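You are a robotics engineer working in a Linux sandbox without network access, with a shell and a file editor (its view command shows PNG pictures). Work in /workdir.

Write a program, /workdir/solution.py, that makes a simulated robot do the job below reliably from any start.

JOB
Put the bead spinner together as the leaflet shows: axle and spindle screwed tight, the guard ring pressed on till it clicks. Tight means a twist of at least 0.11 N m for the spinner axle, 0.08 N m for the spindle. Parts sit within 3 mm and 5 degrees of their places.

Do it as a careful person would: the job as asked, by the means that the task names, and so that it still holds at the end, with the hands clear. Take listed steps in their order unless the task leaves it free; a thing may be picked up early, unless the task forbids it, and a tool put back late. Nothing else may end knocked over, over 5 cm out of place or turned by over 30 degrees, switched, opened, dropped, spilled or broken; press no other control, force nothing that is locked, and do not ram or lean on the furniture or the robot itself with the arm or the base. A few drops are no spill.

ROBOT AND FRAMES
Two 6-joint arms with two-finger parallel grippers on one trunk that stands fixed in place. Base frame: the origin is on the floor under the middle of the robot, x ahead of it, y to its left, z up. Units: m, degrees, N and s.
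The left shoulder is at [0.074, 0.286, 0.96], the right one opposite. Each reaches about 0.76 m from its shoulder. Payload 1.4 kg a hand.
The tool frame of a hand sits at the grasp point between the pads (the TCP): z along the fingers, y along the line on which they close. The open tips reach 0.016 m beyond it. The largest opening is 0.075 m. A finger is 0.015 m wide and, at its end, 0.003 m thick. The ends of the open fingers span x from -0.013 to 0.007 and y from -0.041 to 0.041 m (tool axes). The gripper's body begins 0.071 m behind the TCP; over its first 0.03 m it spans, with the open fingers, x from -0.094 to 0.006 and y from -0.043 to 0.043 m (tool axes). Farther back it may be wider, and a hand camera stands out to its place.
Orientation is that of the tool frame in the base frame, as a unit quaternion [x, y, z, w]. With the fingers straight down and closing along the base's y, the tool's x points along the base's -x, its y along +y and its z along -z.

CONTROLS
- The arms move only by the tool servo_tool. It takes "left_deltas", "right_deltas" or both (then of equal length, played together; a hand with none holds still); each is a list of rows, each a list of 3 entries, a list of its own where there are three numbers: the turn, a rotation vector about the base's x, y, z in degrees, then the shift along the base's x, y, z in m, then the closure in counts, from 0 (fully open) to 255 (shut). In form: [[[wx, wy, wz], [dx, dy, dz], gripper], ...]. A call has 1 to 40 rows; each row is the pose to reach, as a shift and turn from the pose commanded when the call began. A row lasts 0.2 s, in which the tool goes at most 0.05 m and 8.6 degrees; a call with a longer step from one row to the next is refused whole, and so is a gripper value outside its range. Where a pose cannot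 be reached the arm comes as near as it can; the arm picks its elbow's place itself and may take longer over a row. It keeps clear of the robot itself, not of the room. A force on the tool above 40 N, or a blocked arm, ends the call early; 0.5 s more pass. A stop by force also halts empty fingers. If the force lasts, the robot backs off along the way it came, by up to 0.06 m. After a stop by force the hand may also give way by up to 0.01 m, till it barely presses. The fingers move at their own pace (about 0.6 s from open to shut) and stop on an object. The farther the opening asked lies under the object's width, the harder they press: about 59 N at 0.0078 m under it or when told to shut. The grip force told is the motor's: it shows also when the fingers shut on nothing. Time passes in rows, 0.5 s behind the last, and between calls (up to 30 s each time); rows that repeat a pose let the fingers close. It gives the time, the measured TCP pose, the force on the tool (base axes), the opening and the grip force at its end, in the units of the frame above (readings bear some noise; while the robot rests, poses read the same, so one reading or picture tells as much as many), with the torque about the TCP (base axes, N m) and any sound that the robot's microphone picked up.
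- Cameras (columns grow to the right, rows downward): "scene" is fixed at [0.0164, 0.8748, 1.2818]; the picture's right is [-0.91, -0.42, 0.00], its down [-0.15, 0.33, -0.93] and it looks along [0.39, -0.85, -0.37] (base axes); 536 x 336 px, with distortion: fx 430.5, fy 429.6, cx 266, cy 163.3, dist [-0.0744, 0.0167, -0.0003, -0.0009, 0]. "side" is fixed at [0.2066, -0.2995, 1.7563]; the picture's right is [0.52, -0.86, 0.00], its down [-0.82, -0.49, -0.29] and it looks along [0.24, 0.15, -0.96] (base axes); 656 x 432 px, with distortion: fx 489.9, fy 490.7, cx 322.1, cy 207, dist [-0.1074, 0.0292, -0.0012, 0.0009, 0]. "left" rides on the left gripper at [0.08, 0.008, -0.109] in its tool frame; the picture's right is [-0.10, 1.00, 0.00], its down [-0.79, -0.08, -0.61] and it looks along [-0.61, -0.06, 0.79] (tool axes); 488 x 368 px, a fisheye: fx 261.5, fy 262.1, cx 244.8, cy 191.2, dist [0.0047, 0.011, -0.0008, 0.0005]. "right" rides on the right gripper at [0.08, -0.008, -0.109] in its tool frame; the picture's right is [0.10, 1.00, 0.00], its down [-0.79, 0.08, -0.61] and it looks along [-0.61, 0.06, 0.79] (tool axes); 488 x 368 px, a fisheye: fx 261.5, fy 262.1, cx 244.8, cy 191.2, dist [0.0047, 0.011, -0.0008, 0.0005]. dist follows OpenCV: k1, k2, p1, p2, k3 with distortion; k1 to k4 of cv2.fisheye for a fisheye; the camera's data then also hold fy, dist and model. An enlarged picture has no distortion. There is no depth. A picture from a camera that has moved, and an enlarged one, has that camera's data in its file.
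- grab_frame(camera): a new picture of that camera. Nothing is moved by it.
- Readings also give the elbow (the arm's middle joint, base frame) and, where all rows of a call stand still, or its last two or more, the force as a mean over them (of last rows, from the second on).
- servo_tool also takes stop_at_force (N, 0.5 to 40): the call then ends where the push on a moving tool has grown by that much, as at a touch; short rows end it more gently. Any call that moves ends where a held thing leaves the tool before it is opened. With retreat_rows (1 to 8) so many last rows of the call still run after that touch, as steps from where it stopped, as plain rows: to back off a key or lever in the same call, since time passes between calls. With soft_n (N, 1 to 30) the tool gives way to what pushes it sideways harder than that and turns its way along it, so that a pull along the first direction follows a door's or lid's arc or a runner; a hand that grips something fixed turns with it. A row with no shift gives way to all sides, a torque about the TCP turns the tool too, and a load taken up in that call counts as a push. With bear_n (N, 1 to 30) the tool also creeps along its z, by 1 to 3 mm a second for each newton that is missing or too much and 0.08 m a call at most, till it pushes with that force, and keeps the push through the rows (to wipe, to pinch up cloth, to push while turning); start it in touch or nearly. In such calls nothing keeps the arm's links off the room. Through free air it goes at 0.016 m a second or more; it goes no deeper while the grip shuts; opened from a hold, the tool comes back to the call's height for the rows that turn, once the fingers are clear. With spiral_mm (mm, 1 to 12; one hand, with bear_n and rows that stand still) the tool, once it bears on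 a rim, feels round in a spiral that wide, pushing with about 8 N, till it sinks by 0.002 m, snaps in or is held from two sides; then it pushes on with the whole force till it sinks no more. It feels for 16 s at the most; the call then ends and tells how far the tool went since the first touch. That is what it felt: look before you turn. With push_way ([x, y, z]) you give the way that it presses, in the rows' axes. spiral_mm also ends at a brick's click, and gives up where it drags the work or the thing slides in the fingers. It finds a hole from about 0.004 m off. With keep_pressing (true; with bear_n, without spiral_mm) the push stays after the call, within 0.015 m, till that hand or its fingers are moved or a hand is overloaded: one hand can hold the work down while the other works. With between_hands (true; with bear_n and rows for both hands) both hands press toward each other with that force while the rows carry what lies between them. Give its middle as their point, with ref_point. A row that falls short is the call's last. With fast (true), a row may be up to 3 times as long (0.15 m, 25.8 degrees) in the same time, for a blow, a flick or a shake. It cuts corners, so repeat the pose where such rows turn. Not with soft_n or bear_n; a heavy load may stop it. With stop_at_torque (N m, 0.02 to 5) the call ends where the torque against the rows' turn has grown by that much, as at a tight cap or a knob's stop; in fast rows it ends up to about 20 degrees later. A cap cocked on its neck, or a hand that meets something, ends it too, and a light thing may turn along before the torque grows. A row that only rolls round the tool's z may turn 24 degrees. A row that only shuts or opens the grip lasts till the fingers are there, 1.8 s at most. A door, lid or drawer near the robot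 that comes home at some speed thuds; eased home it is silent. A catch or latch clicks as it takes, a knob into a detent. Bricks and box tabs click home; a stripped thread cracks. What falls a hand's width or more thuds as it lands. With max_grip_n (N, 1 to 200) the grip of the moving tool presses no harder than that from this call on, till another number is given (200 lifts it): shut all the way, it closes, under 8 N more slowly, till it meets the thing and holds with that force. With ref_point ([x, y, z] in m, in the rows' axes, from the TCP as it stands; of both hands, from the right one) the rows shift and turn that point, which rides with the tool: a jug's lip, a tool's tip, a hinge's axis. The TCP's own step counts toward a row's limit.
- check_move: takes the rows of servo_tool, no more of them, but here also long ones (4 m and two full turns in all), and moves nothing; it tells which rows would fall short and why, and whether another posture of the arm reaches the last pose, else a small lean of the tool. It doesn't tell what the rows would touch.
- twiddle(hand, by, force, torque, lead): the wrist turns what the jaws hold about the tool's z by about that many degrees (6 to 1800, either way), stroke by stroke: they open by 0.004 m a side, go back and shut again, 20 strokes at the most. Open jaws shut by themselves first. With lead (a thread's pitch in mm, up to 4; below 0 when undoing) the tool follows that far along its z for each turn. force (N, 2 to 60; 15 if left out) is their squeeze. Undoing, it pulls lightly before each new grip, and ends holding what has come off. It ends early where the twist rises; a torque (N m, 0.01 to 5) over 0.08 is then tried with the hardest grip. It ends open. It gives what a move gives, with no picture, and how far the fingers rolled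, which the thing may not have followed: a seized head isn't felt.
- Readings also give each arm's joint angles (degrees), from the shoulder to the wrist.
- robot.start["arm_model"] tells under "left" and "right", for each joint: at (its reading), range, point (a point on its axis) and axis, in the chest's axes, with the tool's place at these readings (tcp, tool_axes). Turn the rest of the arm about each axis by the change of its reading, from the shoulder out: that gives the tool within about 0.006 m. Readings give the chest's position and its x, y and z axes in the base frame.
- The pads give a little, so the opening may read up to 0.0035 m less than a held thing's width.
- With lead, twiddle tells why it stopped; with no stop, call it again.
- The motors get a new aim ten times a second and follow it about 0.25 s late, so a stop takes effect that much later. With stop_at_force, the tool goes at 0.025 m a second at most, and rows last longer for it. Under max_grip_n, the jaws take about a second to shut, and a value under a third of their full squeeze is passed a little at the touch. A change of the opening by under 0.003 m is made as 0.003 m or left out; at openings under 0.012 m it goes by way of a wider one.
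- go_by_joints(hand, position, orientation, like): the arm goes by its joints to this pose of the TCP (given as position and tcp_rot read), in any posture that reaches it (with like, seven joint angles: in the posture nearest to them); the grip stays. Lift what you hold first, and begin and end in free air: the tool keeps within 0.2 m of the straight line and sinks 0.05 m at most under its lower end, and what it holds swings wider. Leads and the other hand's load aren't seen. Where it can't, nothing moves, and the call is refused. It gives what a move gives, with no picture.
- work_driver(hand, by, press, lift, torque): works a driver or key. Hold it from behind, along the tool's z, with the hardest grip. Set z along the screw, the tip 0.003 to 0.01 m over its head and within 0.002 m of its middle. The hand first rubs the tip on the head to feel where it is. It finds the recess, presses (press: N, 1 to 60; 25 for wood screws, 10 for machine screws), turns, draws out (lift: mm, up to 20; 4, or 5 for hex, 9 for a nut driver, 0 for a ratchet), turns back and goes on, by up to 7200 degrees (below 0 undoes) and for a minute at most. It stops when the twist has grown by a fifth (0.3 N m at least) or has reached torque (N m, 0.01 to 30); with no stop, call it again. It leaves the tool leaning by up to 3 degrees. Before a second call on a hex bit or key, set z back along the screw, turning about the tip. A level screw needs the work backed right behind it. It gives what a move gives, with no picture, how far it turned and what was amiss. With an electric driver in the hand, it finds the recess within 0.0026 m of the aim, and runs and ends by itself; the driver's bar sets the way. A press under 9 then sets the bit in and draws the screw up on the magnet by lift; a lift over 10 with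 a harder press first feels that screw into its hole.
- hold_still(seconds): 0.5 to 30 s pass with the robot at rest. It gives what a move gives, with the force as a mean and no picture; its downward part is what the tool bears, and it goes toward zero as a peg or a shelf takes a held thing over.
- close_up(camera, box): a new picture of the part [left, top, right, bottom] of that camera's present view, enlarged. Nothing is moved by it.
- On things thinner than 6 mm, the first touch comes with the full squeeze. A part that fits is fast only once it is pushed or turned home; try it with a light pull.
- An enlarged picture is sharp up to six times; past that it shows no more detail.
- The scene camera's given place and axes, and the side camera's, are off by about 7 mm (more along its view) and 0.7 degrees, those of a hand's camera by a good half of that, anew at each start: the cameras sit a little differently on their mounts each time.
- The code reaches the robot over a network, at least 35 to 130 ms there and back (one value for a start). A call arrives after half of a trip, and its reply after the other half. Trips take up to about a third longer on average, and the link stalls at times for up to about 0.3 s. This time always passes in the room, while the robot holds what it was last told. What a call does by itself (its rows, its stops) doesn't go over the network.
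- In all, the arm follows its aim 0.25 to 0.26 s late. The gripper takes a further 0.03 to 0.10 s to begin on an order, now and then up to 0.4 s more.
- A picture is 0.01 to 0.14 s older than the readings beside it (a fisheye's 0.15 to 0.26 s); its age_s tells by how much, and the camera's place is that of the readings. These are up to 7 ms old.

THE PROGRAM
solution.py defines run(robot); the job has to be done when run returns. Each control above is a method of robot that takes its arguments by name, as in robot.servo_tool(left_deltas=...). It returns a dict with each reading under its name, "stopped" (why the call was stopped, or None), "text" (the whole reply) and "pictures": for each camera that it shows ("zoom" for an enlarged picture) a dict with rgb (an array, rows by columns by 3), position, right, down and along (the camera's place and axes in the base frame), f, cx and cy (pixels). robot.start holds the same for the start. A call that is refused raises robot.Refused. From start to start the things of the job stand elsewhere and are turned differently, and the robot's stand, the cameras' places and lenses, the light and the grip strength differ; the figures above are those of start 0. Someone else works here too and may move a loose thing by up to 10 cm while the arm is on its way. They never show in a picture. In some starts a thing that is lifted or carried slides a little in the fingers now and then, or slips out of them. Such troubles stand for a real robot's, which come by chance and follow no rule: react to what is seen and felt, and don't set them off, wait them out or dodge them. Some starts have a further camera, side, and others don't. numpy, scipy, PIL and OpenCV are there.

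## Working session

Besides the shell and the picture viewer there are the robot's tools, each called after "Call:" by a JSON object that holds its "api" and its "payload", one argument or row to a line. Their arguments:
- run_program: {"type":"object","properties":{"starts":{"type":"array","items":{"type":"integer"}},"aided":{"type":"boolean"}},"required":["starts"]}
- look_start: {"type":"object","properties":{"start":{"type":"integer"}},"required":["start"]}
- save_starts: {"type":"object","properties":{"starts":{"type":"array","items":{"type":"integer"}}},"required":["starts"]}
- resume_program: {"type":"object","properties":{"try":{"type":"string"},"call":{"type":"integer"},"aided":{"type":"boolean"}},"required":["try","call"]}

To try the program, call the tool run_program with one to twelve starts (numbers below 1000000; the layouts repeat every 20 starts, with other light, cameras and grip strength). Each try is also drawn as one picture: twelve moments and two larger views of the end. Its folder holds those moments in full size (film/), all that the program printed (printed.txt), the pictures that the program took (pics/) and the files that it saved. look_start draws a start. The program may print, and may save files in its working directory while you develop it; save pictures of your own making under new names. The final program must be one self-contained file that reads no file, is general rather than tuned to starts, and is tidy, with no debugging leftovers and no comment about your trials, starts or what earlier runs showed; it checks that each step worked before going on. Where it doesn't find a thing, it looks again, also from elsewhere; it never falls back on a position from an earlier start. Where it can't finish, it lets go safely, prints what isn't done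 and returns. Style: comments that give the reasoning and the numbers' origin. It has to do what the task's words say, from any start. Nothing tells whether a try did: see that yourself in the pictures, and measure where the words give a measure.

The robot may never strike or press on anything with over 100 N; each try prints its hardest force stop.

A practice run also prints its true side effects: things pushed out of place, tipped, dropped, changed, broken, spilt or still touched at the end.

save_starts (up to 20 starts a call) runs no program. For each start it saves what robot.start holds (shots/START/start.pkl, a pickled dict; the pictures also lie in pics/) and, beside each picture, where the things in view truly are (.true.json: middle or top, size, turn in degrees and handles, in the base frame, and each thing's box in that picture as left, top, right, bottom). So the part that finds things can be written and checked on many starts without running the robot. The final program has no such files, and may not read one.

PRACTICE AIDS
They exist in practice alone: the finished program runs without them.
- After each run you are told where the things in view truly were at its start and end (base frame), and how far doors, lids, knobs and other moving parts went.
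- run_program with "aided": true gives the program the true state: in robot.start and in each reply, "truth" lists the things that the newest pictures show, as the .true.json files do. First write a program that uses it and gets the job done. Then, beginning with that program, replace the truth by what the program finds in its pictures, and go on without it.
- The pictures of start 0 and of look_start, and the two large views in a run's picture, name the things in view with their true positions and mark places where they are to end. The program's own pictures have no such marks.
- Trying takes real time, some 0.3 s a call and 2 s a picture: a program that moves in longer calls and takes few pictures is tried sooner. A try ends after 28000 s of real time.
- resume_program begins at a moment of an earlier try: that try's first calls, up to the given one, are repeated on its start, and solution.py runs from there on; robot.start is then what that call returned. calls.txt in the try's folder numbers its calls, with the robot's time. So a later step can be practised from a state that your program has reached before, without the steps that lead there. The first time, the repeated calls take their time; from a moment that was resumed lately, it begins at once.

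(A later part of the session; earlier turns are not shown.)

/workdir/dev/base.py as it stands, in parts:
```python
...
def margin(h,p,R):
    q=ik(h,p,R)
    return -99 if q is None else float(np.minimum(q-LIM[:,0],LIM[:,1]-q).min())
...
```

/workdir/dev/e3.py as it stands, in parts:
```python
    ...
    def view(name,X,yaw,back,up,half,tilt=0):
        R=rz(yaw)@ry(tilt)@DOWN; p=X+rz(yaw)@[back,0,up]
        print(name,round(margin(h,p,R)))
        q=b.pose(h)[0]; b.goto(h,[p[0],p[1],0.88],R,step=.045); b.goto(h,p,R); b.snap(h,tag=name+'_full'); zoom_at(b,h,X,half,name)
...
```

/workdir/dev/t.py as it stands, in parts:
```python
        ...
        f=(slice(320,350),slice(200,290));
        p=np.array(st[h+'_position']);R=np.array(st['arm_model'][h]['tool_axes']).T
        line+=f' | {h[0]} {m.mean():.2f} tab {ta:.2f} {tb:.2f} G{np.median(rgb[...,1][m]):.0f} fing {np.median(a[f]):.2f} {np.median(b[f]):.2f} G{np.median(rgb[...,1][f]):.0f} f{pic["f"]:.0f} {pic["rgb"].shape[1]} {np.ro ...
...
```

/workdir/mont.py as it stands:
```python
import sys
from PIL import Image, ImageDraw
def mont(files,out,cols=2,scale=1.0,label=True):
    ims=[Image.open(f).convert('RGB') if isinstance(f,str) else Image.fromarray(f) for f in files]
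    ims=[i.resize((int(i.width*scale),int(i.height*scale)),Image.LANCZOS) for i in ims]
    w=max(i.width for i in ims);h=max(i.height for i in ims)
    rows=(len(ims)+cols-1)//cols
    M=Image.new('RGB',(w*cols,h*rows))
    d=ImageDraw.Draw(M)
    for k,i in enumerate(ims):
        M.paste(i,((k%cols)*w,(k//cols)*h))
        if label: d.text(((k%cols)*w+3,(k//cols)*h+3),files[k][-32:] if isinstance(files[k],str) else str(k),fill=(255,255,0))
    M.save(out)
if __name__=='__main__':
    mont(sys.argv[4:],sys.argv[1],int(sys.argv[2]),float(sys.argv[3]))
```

View /workdir/v/c1.png

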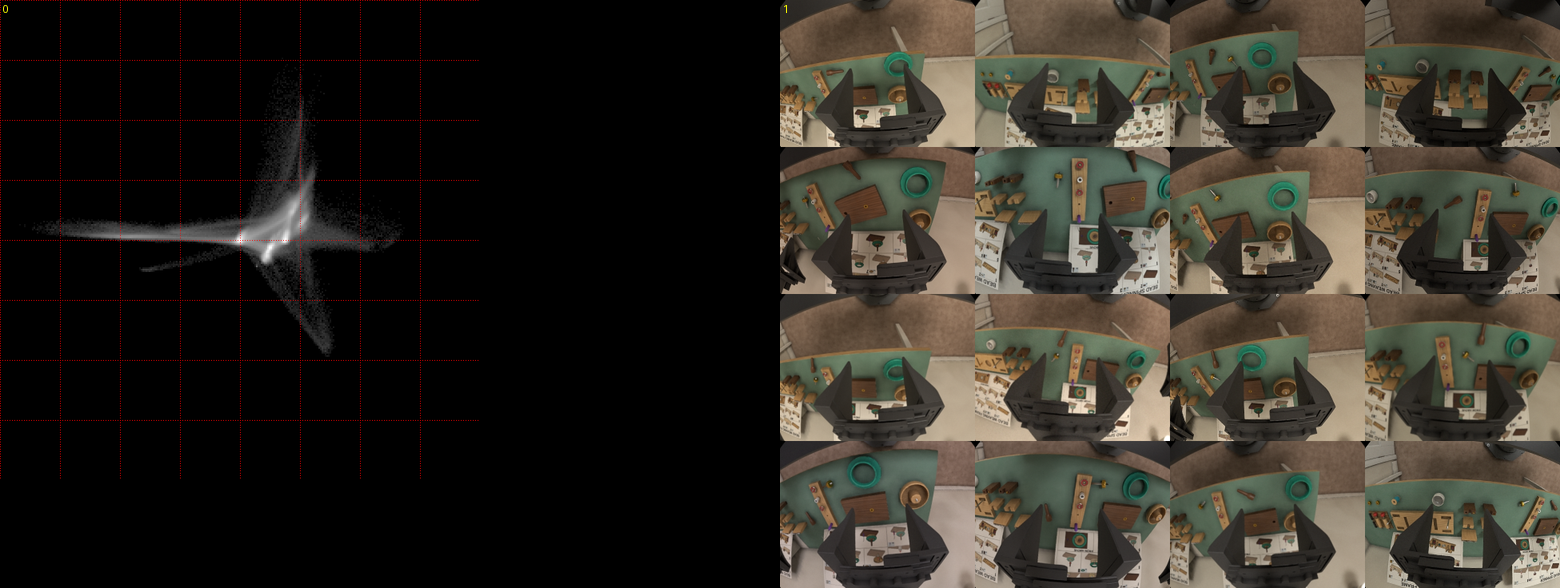

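```bash
cd /workdir; mkdir -p src; cat > src/a_geometry.py <<'EOF'
import itertools

import cv2
import numpy as np
from scipy.spatial.transform import Rotation

MM = 0.001
TABLE = 0.74                      # height of the table top
X, Y, Z = np.eye(3)


class Trouble(Exception):
    """A step could not be done or did not pass its check."""


# ---------------------------------------------------------------- poses

def unit(v):
    return v / (np.linalg.norm(v, axis=-1, keepdims=True) + 1e-12)


def ramp(x, low, high):
    return np.clip((x - low) / (high - low), 0, 1)


def wrap(degrees):
    return (degrees + 180) % 360 - 180


def rot(axis, degrees):
    x, y, z = unit(np.asarray(axis, float))
    k = np.array([[0, -z, y], [z, 0, -x], [-y, x, 0]])
    a = np.radians(degrees)
    return np.eye(3) + np.sin(a) * k + (1 - np.cos(a)) * k @ k


def rot_by(vector):
    """The turn of a rotation vector in degrees."""
    return rot(vector, np.linalg.norm(vector))


def turn_of(r):
    """The rotation vector, in degrees, of a turn."""
    return Rotation.from_matrix(r).as_rotvec(degrees=True)


def swing(a, b):
    """The least turn that takes direction a to direction b."""
    axis = np.cross(a, b)
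    return rot(axis + 1e-9 * X, np.degrees(np.arctan2(np.linalg.norm(axis), np.dot(a, b))))


def angle(a, b):
    return np.degrees(np.arccos(np.clip(unit(a) @ unit(b), -1, 1)))


def bearing_of(v):
    return np.degrees(np.arctan2(v[1], v[0]))


def pose(p=(0, 0, 0), r=np.eye(3)):
    t = np.eye(4)
    t[:3, :3], t[:3, 3] = r, p
    return t


def inv(t):
    return pose(-t[:3, :3].T @ t[:3, 3], t[:3, :3].T)


def carry(t, points):
    return np.asarray(points) @ t[:3, :3].T + t[:3, 3]


def shifted(t, by):
    return pose(t[:3, 3] + by, t[:3, :3])


def raised(t, height):
    return shifted(t, height * Z)


def turned(t, r, about):
    return pose(about + r @ (t[:3, 3] - about), r @ t[:3, :3])


def difference(a, b):
    """Shift (m) and turn (degrees) from pose a to pose b."""
    return np.r_[b[:3, 3] - a[:3, 3], turn_of(b[:3, :3] @ a[:3, :3].T)]


def moved(t, d):
    return pose(t[:3, 3] + d[:3], rot_by(d[3:]) @ t[:3, :3])


def leaning(heading, lean):
    """Tool axes with the closing line level. The fingers lean from straight down toward the
    heading; the camera is behind them and gets lower as the lean grows."""
    return rot(Z, heading) @ rot(Y, -lean) @ np.diag([-1.0, 1.0, -1.0])


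# ---------------------------------------------------------------- the arms

# Link lengths and joint ranges as robot.start["arm_model"] gives them, without its fixed joint.
ARM_BASE = {"left": np.array([0.06, 0.3, 0.96]), "right": np.array([0.06, -0.3, 0.96])}
ARM_SIGN = {"left": -1, "right": 1}
SHOULDER, UPPER_ARM, FOREARM, WRIST_LINK = 0.02, 0.264, np.array([0.245, 0, 0.06]), 0.074
WRIST_TO_TCP = np.array([0.044, 0, 0.1663])
# The elbow's own range begins at 2; near there the arm is straight and cannot be steered.
JOINT_RANGE = np.array([[-148, 173], [-88, 118], [20, 175], [-88, 88], [2, 178], [-118, 118]])


def joints_for(side, t):
    """Joint angles for a tool pose, or None where it is beyond the arm's length."""
    s, r = ARM_SIGN[side], t[:3, :3]
    wrist = t[:3, 3] - r @ WRIST_TO_TCP - ARM_BASE[side]
    yaw = bearing_of(wrist)
    r = rot(Z, -yaw) @ r
    across = np.degrees(np.arcsin(np.clip(r[1, 2], -1, 1)))
    pitch = np.arctan2(-r[0, 2], -r[2, 2])
    roll = bearing_of((rot(Y, np.degrees(pitch)) @ rot(X, across) @ leaning(0, 0)).T @ r[:, 0])
    out = np.hypot(*wrist[:2]) - SHOULDER + WRIST_LINK * np.sin(pitch)
    up = wrist[2] + WRIST_LINK * np.cos(pitch)
    span, fore = np.hypot(out, up), np.linalg.norm(FOREARM)
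    if not 0.1 < span < UPPER_ARM + fore:
        return None
    shoulder = np.degrees(np.arctan2(out, up) - np.arccos(
        (UPPER_ARM ** 2 + span ** 2 - fore ** 2) / (2 * UPPER_ARM * span)))
    elbow = np.degrees(np.arctan2(FOREARM[2], FOREARM[0]) + np.arccos(
        (span ** 2 - UPPER_ARM ** 2 - fore ** 2) / (2 * UPPER_ARM * fore)))
    return np.array([s * yaw, shoulder, elbow, np.degrees(pitch) + 180 - shoulder - elbow,
                     90 - s * across, s * roll])


def chain(side, q):
    """The tool pose at these joint angles, and the places of elbow and the two wrist joints."""
    s = ARM_SIGN[side]
    yaw, pitch = rot(Z, s * q[0]), rot(Y, q[1] + q[2] + q[3] - 180)
    links = np.cumsum([SHOULDER * X + rot(Y, q[1]) @ (UPPER_ARM * Z),
                       rot(Y, q[1] + q[2] - 90) @ FOREARM, pitch @ (-WRIST_LINK * Z)], axis=0)
    links = links @ yaw.T + ARM_BASE[side]
    r = yaw @ pitch @ rot(X, s * (90 - q[4])) @ leaning(0, 0) @ rot(Z, s * q[5])
    return pose(links[2] + r @ WRIST_TO_TCP, r), links


def joint_room(side, t):
    """Degrees left to the nearest joint limit at a tool pose; below 0 it is out of reach."""
    q = joints_for(side, t)
    return -90.0 if q is None else min((q - JOINT_RANGE[:, 0]).min(), (JOINT_RANGE[:, 1] - q).min())


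# The finger plate in the tool frame: one edge is straight along z, the other sweeps back
# toward the gripper's body. Its back thickens from the thin end to the root.
TIP, FINGER_EDGE = 0.016, 0.007
FINGER_Z = np.array([-0.062, -0.048, -0.040, -0.022, TIP])
FINGER_SWEEP = np.array([-0.097, -0.097, -0.065, -0.040, -0.006])
FINGER_BACK = np.array([0.030, 0.024, 0.020, 0.011, 0.003])
WIDEST = 0.075


def in_gripper(p, opening, margin):
    """Whether points (tool frame) lie in the fingers or the body, grown by the margin."""
    x, y, z = p[..., 0], np.abs(p[..., 1]) - opening / 2, p[..., 2]
    finger = ((z < TIP + margin) & (x < FINGER_EDGE + margin) & (y > -margin)
              & (x > np.interp(z - margin, FINGER_Z, FINGER_SWEEP))
              & (y < np.interp(z, FINGER_Z, FINGER_BACK) + margin))
    return np.where(z > FINGER_Z[0], finger, (x < FINGER_EDGE + margin) & (y < 0.04))
EOF
cat > src/b_vision.py <<'EOF'


# ---------------------------------------------------------------- pictures

# Colours are told by log(red / green) and log(blue / green), counted from the table's green.
# That takes out shade, exposure and each camera's cast. Given: the middle and the spread.
COLOURS = {"table": (0.0, 0.0, 0.08, 0.10), "grey": (0.24, 0.10, 0.11, 0.14),
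           "dark wood": (0.60, -0.10, 0.17, 0.20), "pale wood": (0.50, -0.27, 0.13, 0.19),
           "brass": (0.50, -1.10, 0.22, 0.45), "red": (1.35, 0.05, 0.35, 0.25),
           "purple": (0.70, 0.85, 0.25, 0.35), "teal": (-1.15, -0.03, 0.50, 0.22)}


def likeness(features, colour):
    a, b, spread_a, spread_b = COLOURS[colour]
    d = ((features[..., 0] - a) / spread_a) ** 2 + ((features[..., 1] - b) / spread_b) ** 2
    return 1 / (1 + (d / 2.5) ** 2)


def chroma(rgb):
    """The two colour ratios and, weighted low because shadows change it, the brightness."""
    log = np.log(rgb + 4)
    return np.dstack([log[..., 0] - log[..., 1], log[..., 2] - log[..., 1], 0.25 * log.mean(2)])


def table_tint(rgb):
    c = chroma(cv2.GaussianBlur(rgb.astype(np.float32), (0, 0), 1))
    green = (c[..., 0] < -0.06) & (c[..., 0] > -0.5) & (rgb[..., 1] > 50)
    return np.float32([*np.median(c[green][:, :2], axis=0), 0])


def sample(image, uv):
    """Values at pixel places of shape (rows, columns, 2)."""
    return cv2.remap(image, uv.astype(np.float32), None, cv2.INTER_LINEAR,
                     borderMode=cv2.BORDER_REPLICATE)


def camera_pose(picture):
    axes = np.c_[picture["right"], picture["down"], picture["along"]]
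    return pose(picture["position"], Rotation.from_matrix(axes).as_matrix())


def to_pixels(lens, p):
    """Pixels of points in the camera's frame, for a fisheye picture or an enlarged one."""
    if lens.get("model") == "fisheye":
        r = np.hypot(p[..., 0], p[..., 1]) + 1e-12
        t = np.arctan2(r, p[..., 2])
        scale = t * np.polyval([*lens["dist"][::-1], 1], t * t) / r
    else:
        scale = 1 / np.maximum(p[..., 2], 1e-3)
    return (p[..., :2] * (scale[..., None] * [lens["f"], lens.get("fy", lens["f"])])
            + [lens["cx"], lens["cy"]])


class View:
    """A hand camera's picture, with where camera and fingers were."""

    def __init__(self, picture, tint, tool, mount, opening):
        self.lens, self.tool, self.mount, self.opening = picture, tool, mount, opening
        self.rgb = cv2.GaussianBlur(picture["rgb"].astype(np.float32), (0, 0), 0.7)
        self.features = chroma(self.rgb) - tint
        self.size = np.array(self.rgb.shape[1::-1])

    @property
    def camera(self):
        return self.tool @ self.mount

    def pixels(self, points):
        return to_pixels(self.lens, carry(inv(self.camera), points))

    def pixel_size(self, point):
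        return np.linalg.norm(point - self.camera[:3, 3]) / self.lens["f"]

    def shows(self, points, margin=1 * MM):
        """Whether points are in the picture and not behind the hand's own fingers."""
        uv = self.pixels(points)
        inside = ((uv > 3) & (uv < self.size - 4)).all(-1)
        eye = self.mount[:3, 3]
        rays = carry(inv(self.tool), points) - eye
        length = np.linalg.norm(rays, axis=-1, keepdims=True)
        steps = np.minimum(np.arange(0.08, 0.2, 2 * MM), length - 2 * margin)
        walk = eye + unit(rays)[:, None] * steps[..., None]
        return inside & ~in_gripper(walk, self.opening, margin).any(1)


# ---------------------------------------------------------------- shapes and their outlines

def circle(centre, radius, step):
    """Points of a level circle, the way along it and the way outward."""
    a = np.linspace(0, 2 * np.pi, max(12, int(2 * np.pi * radius / step)), endpoint=False)
    out = np.c_[np.cos(a), np.sin(a), 0 * a]
    return centre + radius * out, np.cross(Z, out), out


def line(a, b, out, step):
    n = max(1, round(np.linalg.norm(b - a) / step))
    s = (np.arange(n)[:, None] + 0.5) / n
    return a + s * (b - a), np.tile(unit(b - a), (n, 1)), np.tile(out, (n, 1))


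def joined(pieces):
    """One list of points, ways along, ways out and colours from such pieces."""
    return (*(np.vstack([piece[k] for piece in pieces]) for k in range(3)),
            np.concatenate([[piece[3]] * len(piece[0]) for piece in pieces]))


class Lathe:
    """A turned part. Its section is a list of (radius, height, colour of the face that follows)
    in mm, running anticlockwise. Marks are circles (radius, height, +1 if the named colour lies
    inside, colour) where the colour changes on an upper face."""

    def __init__(self, section, marks=()):
        self.section = np.array([row[:2] for row in section]) * MM
        self.colours = [row[2] for row in section]
        self.marks = marks
        self.radius, self.height = self.section.max(0)
        self.middle = self.height / 2 * Z
        self.size = np.hypot(2 * self.radius, self.height)
        self.solid = np.zeros((1100, 600), np.uint8)     # the section in cells of 0.1 mm
        cv2.fillPoly(self.solid, [np.int32(np.round(self.section * 1e4)) + [0, 1]], 1)

    def holds(self, p):
        r = np.clip(np.hypot(p[..., 0], p[..., 1]) * 1e4 + 0.5, 0, 599).astype(int)
        return self.solid[np.clip(p[..., 2] * 1e4 + 1.5, 0, 1099).astype(int), r] > 0

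    def hides(self, points, eye):
        steps = np.arange(0, self.size, 0.7 * MM)[:, None]
        return self.holds(points[:, None] + unit(eye - points)[:, None] * steps).any(1)

    def outline(self, eye, step):
        """The edges at which the part hides what is behind it, seen from the eye."""
        ends = np.roll(self.section, -1, axis=0)
        normals = unit((ends - self.section)[:, ::-1] * [1, -1])
        reach, side = np.hypot(*eye[:2]), np.arctan2(eye[1], eye[0])
        pieces = []
        for i, ((r, z), (r2, z2), (nr, nz)) in enumerate(zip(self.section, ends, normals)):
            if r > 0 and np.cross(np.r_[normals[i - 1], 0], [nr, nz, 0])[2] > 0.01:
                p, along, out = circle(z * Z, r, step)
                before, after = (n[0] * out + n[1] * Z for n in normals[[i - 1, i]])
                facing = [((eye - p) * n).sum(1) > 0 for n in (before, after)]
                for k in (0, 1):
                    edge = facing[k] & ~facing[1 - k]
                    pieces.append((p[edge], along[edge], unit(before + after)[edge],
                                   self.colours[i - 1 + k]))
            grazing = nr * r - nz * (eye[2] - z)
            if nr > 0 and abs(grazing) < nr * reach:
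                for a in side + np.array([-1, 1]) * np.arccos(grazing / (nr * reach)):
                    out = np.array([np.cos(a), np.sin(a), 0])
                    pieces.append((*line(r * out + z * Z, r2 * out + z2 * Z, nr * out + nz * Z,
                                         step), self.colours[i]))
        for r, z, way, colour in self.marks:
            p, along, out = circle(z * MM * Z, r * MM, step)
            pieces.append((p, along, way * out + Z * 1e-3 * unit(eye - p), colour))
        p, along, out, colours = joined([piece for piece in pieces if len(piece[0])])
        seen = ~self.hides(p + 0.3 * MM * out + 0.5 * MM * unit(eye - p), eye)
        return p[seen], along[seen], out[seen], colours[seen]


class Block:
    """A board that stands on z = 0. Marks are circles (x, y, radius, way, colour) on its top."""

    def __init__(self, size, colour, marks=()):
        self.half, self.colour, self.marks = np.array(size) * MM / 2, colour, marks
        self.height, self.middle = 2 * self.half[2], self.half[2] * Z
        self.size = 2 * np.linalg.norm(self.half)

    def outline(self, eye, step):
        pieces = []
        for a, b, c in ((0, 1, 2), (1, 2, 0), (2, 0, 1)):
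            for sb, sc in itertools.product((-1, 1), repeat=2):
                out = sb * np.eye(3)[b] + sc * np.eye(3)[c]
                facing = (eye - self.middle) * out > self.half
                if facing[b] != facing[c]:
                    mid, run = self.middle + out * self.half, self.half * np.eye(3)[a]
                    pieces.append((*line(mid - run, mid + run, out, step), self.colour))
        for x, y, r, way, colour in self.marks:
            p, along, out = circle(np.array([x * MM, y * MM, self.height]), r * MM, step)
            pieces.append((p, along, way * out, colour))
        return joined(pieces)


# ---------------------------------------------------------------- fitting a shape to a picture

class Fit:
    """The pose at which a shape's outline lies on the edges of a picture.

    It begins at a guess. Shift (m) and turn (degrees) tell how far off the guess may be along
    and about the given axes. Support is the share of the outline that met an edge."""

    def __init__(self, view, shape, guess, shift, turn, axes=np.eye(3), covers=()):
        self.view, self.shape, self.guess, self.covers = view, shape, guess, covers
        self.pose, self.support, self.count = guess, 0.0, 0
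        spread = np.r_[np.broadcast_to(shift, 3), np.broadcast_to(turn, 3)]
        both = np.kron(np.eye(2), axes)
        self.prior = both @ np.diag(spread ** -2.0) @ both.T
        pixel = view.pixel_size(carry(guess, shape.middle))
        self.step = max(4 * pixel, shape.size / 70)
        reach = np.clip(2 * spread[:3].max() / pixel, 6, 120)
        self.slide(reach, pixel)
        span = np.clip(max(reach / 4, np.radians(spread[3:].max()) * shape.size / 2 / pixel), 5, 24)
        for span in (span, span, span * 0.6, span * 0.4, 4, 3, 3):
            self.refine(max(3, int(span)))

    def outline(self):
        """The visible outline: points, their pixels, outward normals there, and colours."""
        eye, r = self.view.camera[:3, 3], self.pose[:3, :3]
        p, along, out, colours = self.shape.outline(carry(inv(self.pose), eye), self.step)
        p = carry(self.pose, p)
        seen = self.view.shows(p)
        for shape, place in self.covers:
            seen &= ~shape.hides(carry(inv(place), p), carry(inv(place), eye))
        p, along, out = p[seen], along[seen] @ r.T, out[seen] @ r.T
        uv = self.view.pixels(p)
        normal = unit(self.view.pixels(p + 1e-5 * along) - uv)[:, ::-1] * [1, -1]
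        normal *= np.sign(((self.view.pixels(p + 1e-5 * out) - uv) * normal).sum(1))[:, None]
        return p, uv, normal, colours[seen]

    def contrast(self, uv, normal, colours, gap):
        """How well places look like an edge that has the part's colour on its inner side."""
        inner = sample(self.view.features, uv - gap * normal[:, None])
        strength = np.linalg.norm(inner - sample(self.view.features, uv + gap * normal[:, None]),
                                  axis=2)
        for colour in set(colours):
            strength[colours == colour] *= likeness(inner[colours == colour], colour)
        return strength

    def slide(self, reach, pixel):
        """Try the outline all over the part of the picture where it may be."""
        p, uv, normal, colours = self.outline()
        if len(p) < 8:
            return
        pitch = max(1.5, reach / 20)
        line_of = np.arange(-reach, reach + 0.1, pitch)
        shifts = np.stack(np.meshgrid(line_of, line_of), -1).reshape(-1, 2)
        score = np.minimum(self.contrast(uv[:, None] + shifts, normal, colours, pitch + 1), 0.4)
        score = score.mean(0) * (1 - 0.2 * (shifts ** 2).sum(1) / reach ** 2)
        middle = p.mean(0)
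        ray = unit(middle - self.view.camera[:3, 3])
        across = unit(np.array([np.cross(ray, v) for v in self.view.camera[:3, :2].T]))
        jacobian = (self.view.pixels(middle + pixel * across) - self.view.pixels(middle)) / pixel
        self.pose = shifted(self.pose, np.linalg.solve(jacobian.T, shifts[score.argmax()]) @ across)

    def edges(self, uv, normal, colours, span):
        """For each outline point, the distance along its normal to the best edge, if any."""
        s = np.arange(-span, span + 0.1, 0.5)
        strength = self.contrast(uv[:, None] + normal[:, None] * s[:, None], normal, colours, 2)
        best = (strength * (1 - 0.4 * (s / span) ** 2)).argmax(1)
        # Ratios of colours pull an edge toward its darker side, so it is placed by the plain values.
        s = s[best, None] + np.arange(-2.5, 2.6, 0.5)
        at = uv[:, None] + normal[:, None] * s[..., None]
        slope = ((sample(self.view.rgb, at + 0.75 * normal[:, None])
                  - sample(self.view.rgb, at - 0.75 * normal[:, None])) ** 2).sum(2) ** 2 + 1e-9
        return (slope * s).sum(1) / slope.sum(1), strength[np.arange(len(uv)), best] > 0.06

    def refine(self, span):
        p, uv, normal, colours = self.outline()
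        self.count, self.support = len(p), 0.0
        if len(p) < 8:
            return
        gap, found = self.edges(uv, normal, colours, span)
        slope = np.stack([((self.view.pixels(p + 1e-5 * e) - uv) * normal).sum(1) * 1e5
                          for e in np.eye(3)], 1)
        slope = np.c_[slope, np.cross(p - self.pose[:3, 3], slope) * np.pi / 180]
        off, step = difference(self.guess, self.pose), np.zeros(6)
        for scale in (span, span / 2, span / 4, span / 5, span / 6):
            # Neighbouring points share their errors: the outline counts as 60 measurements.
            weight = found / (1 + ((gap - slope @ step) / scale) ** 2) ** 2 * 60 / max(60, len(p))
            self.information = slope.T @ (weight[:, None] * slope) * 4
            step = np.linalg.solve(self.information + self.prior,
                                   slope.T @ (weight * gap) * 4 - self.prior @ off)
        self.pose = moved(self.pose, step)
        self.support = np.mean(found & (np.abs(gap - slope @ step) < 1.3))
EOF
cat > dev/dbg.py <<'EOF'
import pickle,glob,sys,os
sys.path.insert(0,'/workdir')
from mont import mont
np.set_printoptions(precision=4,suppress=True,linewidth=170)
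def overlay(fits,scale=1,gamma=0.8):
    v=fits[0].view;im=cv2.resize((255*(v.lens['rgb']/255.)**gamma).astype(np.uint8),None,fx=scale,fy=scale,interpolation=cv2.INTER_CUBIC)
    for k,f in enumerate(fits):
        p,uv,n,c=f.outline()
        if len(p)<2: continue
        g,ok=f.edges(uv,n,c,3)
        for u,o,gg in zip(uv,ok,g):
            x,y=(int(round(t)) for t in (u+.5)*scale-.5)
            cv2.rectangle(im,(x,y),(x+1,y+1),(0,255,255) if o and abs(gg)<1.3 else (255,0,255),-1)
        cv2.putText(im,'%.2f/%d'%(f.support,f.count),(30,14+14*k),0,0.45,(255,255,0),1)
    return im
def load(run): return pickle.load(open(glob.glob(f'/workdir/runs/{run}*/log.pkl')[0],'rb'))
def oldview(e,tint):
    s=e['state'];h=e['cam'];tool=pose(s[h+'_position'],Rotation.from_quat(s[h+'_tcp_rot']).as_matrix())
    return View(e['pic'],tint,tool,inv(tool)@camera_pose(e['pic']),s[h+'_gripper_width'])
EOF
cat > dev/prof.py <<'EOF'
for f in('src/a_geometry.py','src/b_vision.py','dev/dbg.py'): exec(open(f).read())
from scipy.optimize import least_squares
L=load('005');tint={'right':table_tint(L[0]['pic']['rgb']),'left':table_tint(L[18]['pic']['rgb'])}
G,B,D,P='grey','brass','dark wood','pale wood'
def lying(c,az,h,tilt=90):
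    a=rot(Z,az)@rot(Y,tilt)@Z; return pose(np.array(c)-a*h/2,swing(Z,a))
M={
'axle':(lambda t,c0,c1,s1,rs,rr,tip,rt,ch:Lathe([(0,0,G),(2.3,0,G),(2.8,.6,G),(2.8,c0,B),(12.8-ch,c0,B),(12.8,c0+ch,B),(12.8,c1-ch,B),(12.8-ch,c1,B),(rs,c1,B),(rs,s1,B),(rr,s1,G),(rr,tip,G),(rt,t,G),(0,t,G)]),[54,10,20,22,6,3.9,51.5,2.5,.6],[0,1,2,3],lying([0.335,-0.083,0.753],-11+0,.054)),
'spindle':(lambda h,z1,z2,r2,z3,r3,r4:Lathe([(0,0,D),(11.4,0,D),(12,.6,D),(12,z1,D),(r2,z2,D),(r3,z3,D),(r4,h,D),(0,h,D)]),[72,16,25,7,67,6,4.3],[4,5,6,7],lying([0.296,-0.159,0.75],-178+0,.072,97)),
'bearing':(lambda r1,r2,ch:Lathe([(4.2,0,G),(11-ch,0,G),(11,ch,G),(11,7-ch,G),(11-ch,7,G),(4.2,7,G)],[(r1,7,1,'red'),(r2,7,-1,'red')]),[9.4,5.9,.4],[8,9],pose([0.304,-0.276,0.765])),
'sleeve':(lambda h,ri:Lathe([(ri,0,G),(7,0,G),(7,h,G),(ri+.5,h,G),(ri,h-.5,G)]),[16,4.2],[10,11],pose([0.346,-0.275,0.765])),
'ring':(lambda z1,rc,z2,ri,h,r1:Lathe([(50.5,0,'teal'),(53.5,0,'teal'),(53.5,z1,'teal'),(r1,z1+1.5,'teal'),(rc,z2,'teal'),(rc,h,'teal'),(ri,h,'teal'),(ri,10,'teal'),(50.5,7,'teal')]),[8,40,13,36,24,52],[18,19,20,21],pose([0.331,0.064,0.74])),
'bowl':(lambda r0,r1,r2,z3,h,ri,rh,zh,zs:Lathe([(0,0,P),(r0,0,P),(r1,6,P),(r2,14,P),(50,z3,P),(50,h,P),(ri,h,P),(ri,20,P),(30,8,P),(rh,8,P),(rh,zh,P),(2.9,zh,G),(2.9,zs,G),(0,zs,G)]),[32,42,47.5,24,34,46,16,49,59],[22,23,24,25],pose([0.459,0.086,0.74])),
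}
ims=[]
for name in sys.argv[1:]:
    mk,x0,idx,guess=M[name];x=np.array(x0,float);V=[oldview(L[i],tint[L[i]['cam']]) for i in idx]
    if name in('axle','spindle'):
        c=carry(guess,mk(*x).middle)
        guess=max((turned(guess,rot(Z,a),c) for a in range(0,360,10)),key=lambda g:Fit(V[0],mk(*x),g,.008,5).support); print(name,'dir',bearing_of(guess[:3,2]))
    F=[]
    for k,v in enumerate(V):
        F.append(Fit(v,mk(*x),guess,.010,4) if k%2==0 else Fit(v,mk(*x),F[-1].pose,.001,3))
    for it in range(8):
        rows=[];rhs=[];n=len(x)
        A=np.zeros((n,n));bb=np.zeros(n)
        for f in F[1::2]:
            f.shape=mk(*x);f.guess=f.pose;span=8 if it<4 else 3;f.refine(span)
            p,uv,nn,c=f.outline();g,ok=f.edges(uv,nn,c,span);w=ok/(1+(g/(span/3))**2)
            sl=np.stack([((f.view.pixels(p+1e-5*e)-uv)*nn).sum(1)*1e5 for e in np.eye(3)],1);sl=np.c_[sl,np.cross(p-f.pose[:3,3],sl)*np.pi/180]
            Jp=np.zeros((len(p),n))
            for j in range(n):
                xx=x.copy();xx[j]+=.05;f.shape=mk(*xx);u2=f.outline()[1];d=u2[None]-uv[:,None];k=(d**2).sum(2).argmin(1)
                dd=(d[np.arange(len(p)),k]*nn).sum(1);Jp[:,j]=np.where(abs(dd)<1.2,dd/.05,0)
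            f.shape=mk(*x)
            W=np.sqrt(w)[:,None];Q=np.linalg.solve((sl*W).T@(sl*W)+np.diag([1,1,1,.3,.3,.3]),(sl*W).T@np.c_[Jp*W,g*W[:,0]]);Rr=np.c_[Jp*W,g*W[:,0]]-(sl*W)@Q
            A+=Rr[:,:-1].T@Rr[:,:-1];bb+=Rr[:,:-1].T@Rr[:,-1]
        x+=np.linalg.solve(A+2*np.eye(n),bb-2*(x-x0))
    print(name,np.round(x,2),'sd',np.round(np.sqrt(np.diag(np.linalg.inv(A+2*np.eye(n)))),2),[round(f.support,2) for f in F])
    ims+=[overlay([f]) for f in F[1::2]]
mont(ims,'v/pr.png',4,0.9)
EOF
time python3 dev/prof.py axle spindle bearing sleeve ring bowl
```

```text
axle dir -31.00000005621117
axle [54.54  9.05 19.69 22.14  5.76  3.19 52.08  2.05  1.76] sd [0.33 0.33 0.32 0.32 0.04 0.01 0.36 0.12 0.08] [np.float64(0.84), np.float64(0.72), np.float64(0.67), np.float64(0.73)]
spindle dir 112.0000000577862
spindle [70.6  16.9  27.52  5.17 67.22  5.82  4.8 ] sd [0.34 0.36 0.28 0.08 0.49 0.09 0.26] [np.float64(0.39), np.float64(0.17), np.float64(0.45), np.float64(0.37)]
bearing [9.36 5.93 0.61] sd [0.02 0.01 0.1 ] [np.float64(0.59), np.float64(0.76)]
sleeve [16.29  4.18] sd [0.27 0.03] [np.float64(0.86), np.float64(0.91)]
ring [12.82 39.8  13.   36.01 25.39 52.44] sd [0.13 0.05 0.71 0.04 0.04 0.22] [np.float64(0.6), np.float64(0.85), np.float64(0.66), np.float64(0.69)]
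bowl [32.   42.   48.77 19.98 34.6  45.71 16.9  47.93 59.47] sd [0.71 0.71 0.13 0.46 0.21 0.06 0.04 0.22 0.29] [np.float64(0.94), np.float64(0.94), np.float64(0.72), np.float64(0.8)]
real	0m13.198s
user	0m12.932s
sys	0m0.260s
```

View /workdir/v/pr.png

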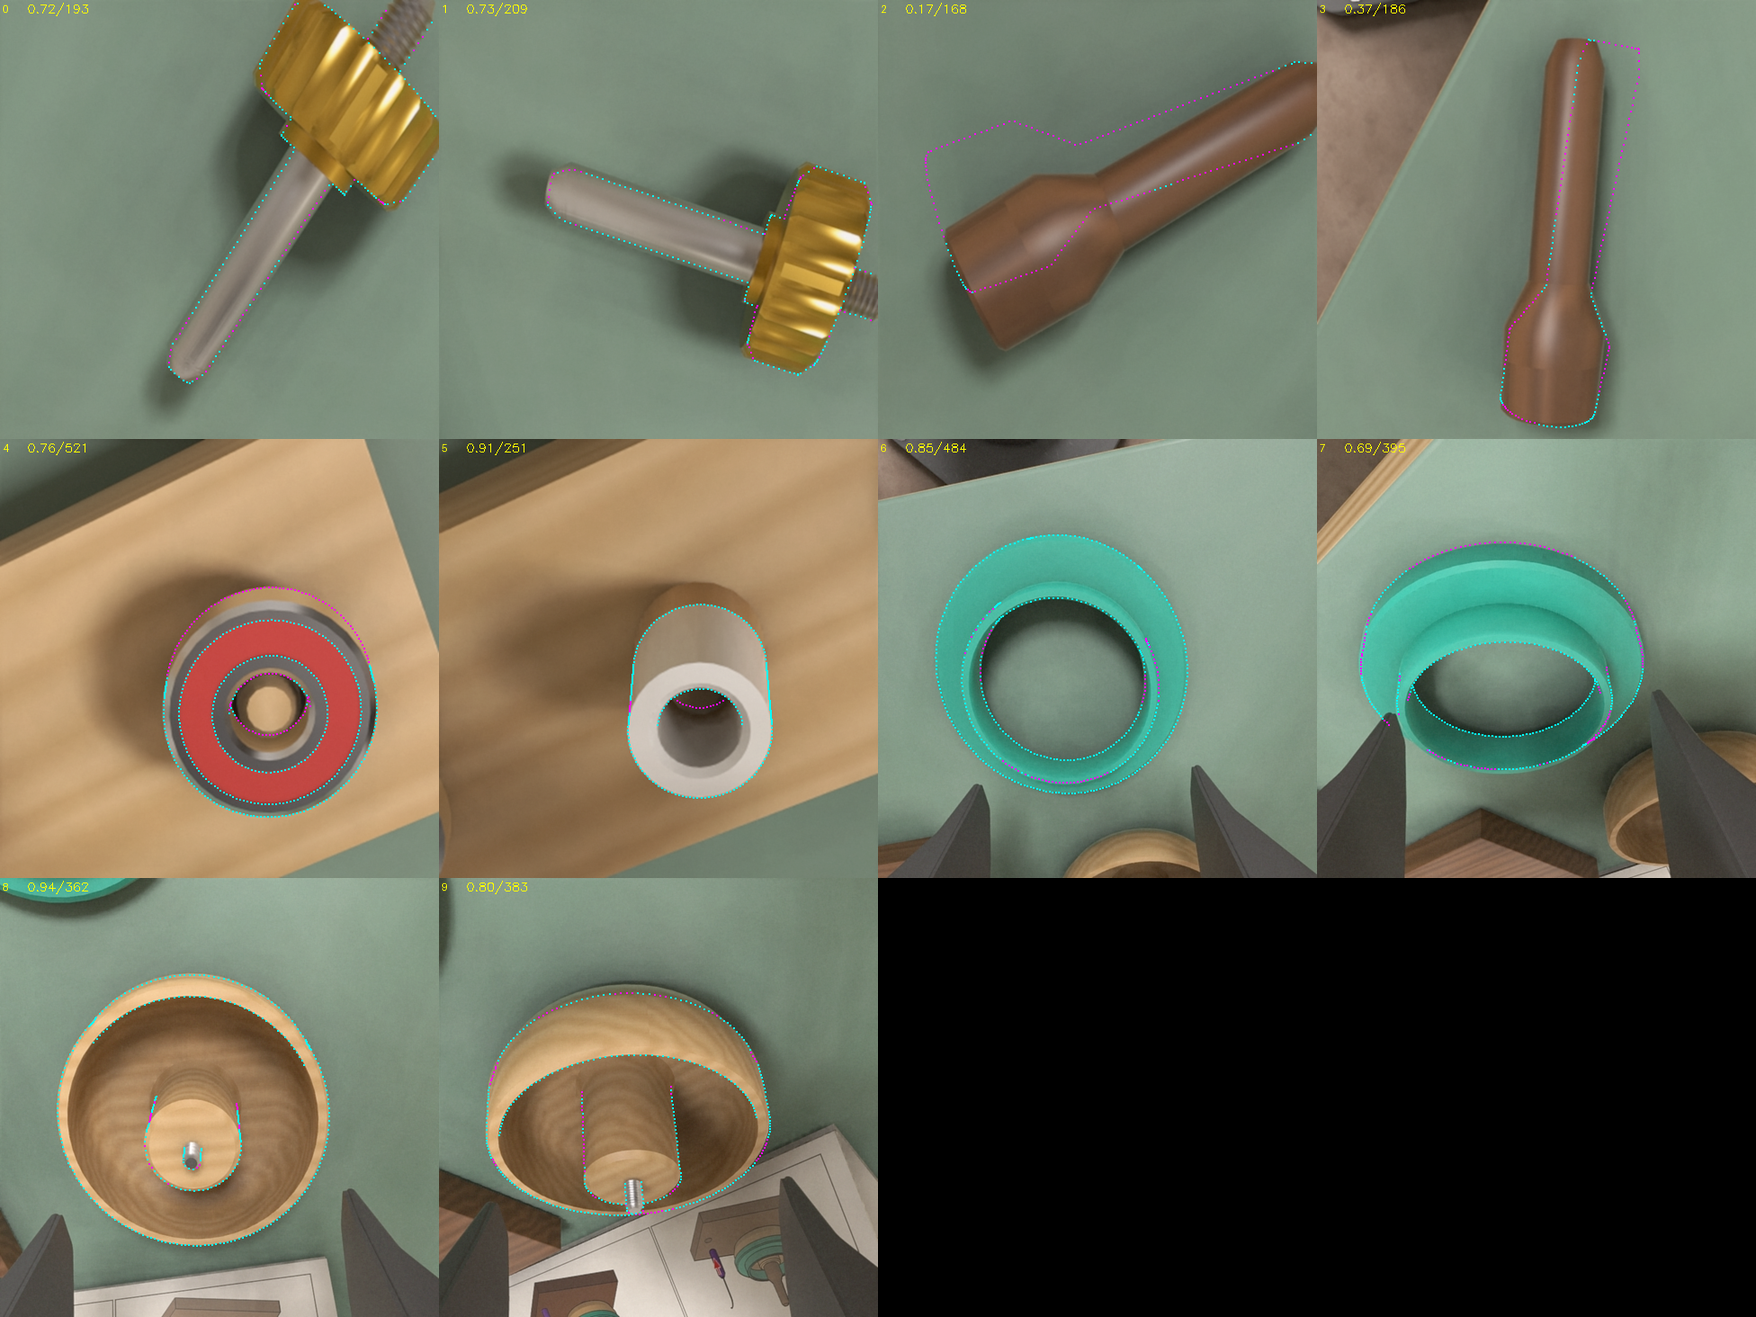

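```bash
cd /workdir; cat > dev/fing.py <<'EOF'
for f in('src/a_geometry.py','src/b_vision.py','dev/dbg.py'): exec(open(f).read())
L=load('003');e=L[9];v=oldview(e,table_tint(L[8]['pic']['rgb']))
pic=e['pic'];m=((likeness(v.features,'grey')>0.5)&(v.rgb.max(2)<110)).astype(np.uint8);m=cv2.morphologyEx(m,cv2.MORPH_OPEN,np.ones((3,3)))
n,lab,st,_=cv2.connectedComponentsWithStats(m);w=v.opening;eye=v.mount[:3,3]
for k in np.argsort(-st[1:,4])[:2]+1:
    c=cv2.findContours((lab==k).astype(np.uint8),cv2.RETR_EXTERNAL,cv2.CHAIN_APPROX_NONE)[0][0][:,0]
    i=c[:,1].argmin();c=np.roll(c,-i,0);
    for sgn in(1,-1):
        uv=c[[sgn*j for j in(0,2,4,7,12,20,30,45,60,80,100,130,160)]]
        d=np.c_[(uv-[pic['cx'],pic['cy']])/pic['f'],np.ones(len(uv))]@v.mount[:3,:3].T
        A=eye+d*((0.007-eye[0])/d[:,:1]); s=np.sign(A[0,1]); B=eye+d*((s*w/2-eye[1])/d[:,1:2])
        print(k,sgn,'x-plane (y-w/2,z):',np.round(np.c_[abs(A[:,1])-w/2,A[:,2]]*1e3,1).tolist())
EOF
python3 dev/fing.py
```

```text
18 1 x-plane (y-w/2,z): [[-0.4, 10.8], [0.1, 10.2], [0.2, 9.0], [0.4, 7.2], [0.9, 4.3], [1.7, -0.2], [2.9, -5.5], [4.1, -11.4], [6.0, -17.8], [8.9, -24.5], [11.6, -30.4], [14.7, -38.0], [14.6, -45.9]]
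18 -1 x-plane (y-w/2,z): [[-0.4, 10.8], [-1.0, 10.9], [-1.5, 11.0], [-2.5, 10.6], [-3.4, 7.8], [-4.2, 3.4], [-5.4, -1.8], [-6.5, -9.0], [-7.2, -15.7], [-8.3, -23.7], [-9.0, -30.9], [-9.8, -40.5], [-10.6, -48.3]]Traceback (most recent call last):
  File "/workdir/dev/fing.py", line 9, in <module>
    uv=c[[sgn*j for j in(0,2,4,7,12,20,30,45,60,80,100,130,160)]]
       ~^^^^^^^^^^^^^^^^^^^^^^^^^^^^^^^^^^^^^^^^^^^^^^^^^^^^^^^^^
IndexError: index 60 is out of bounds for axis 0 with size 46
```

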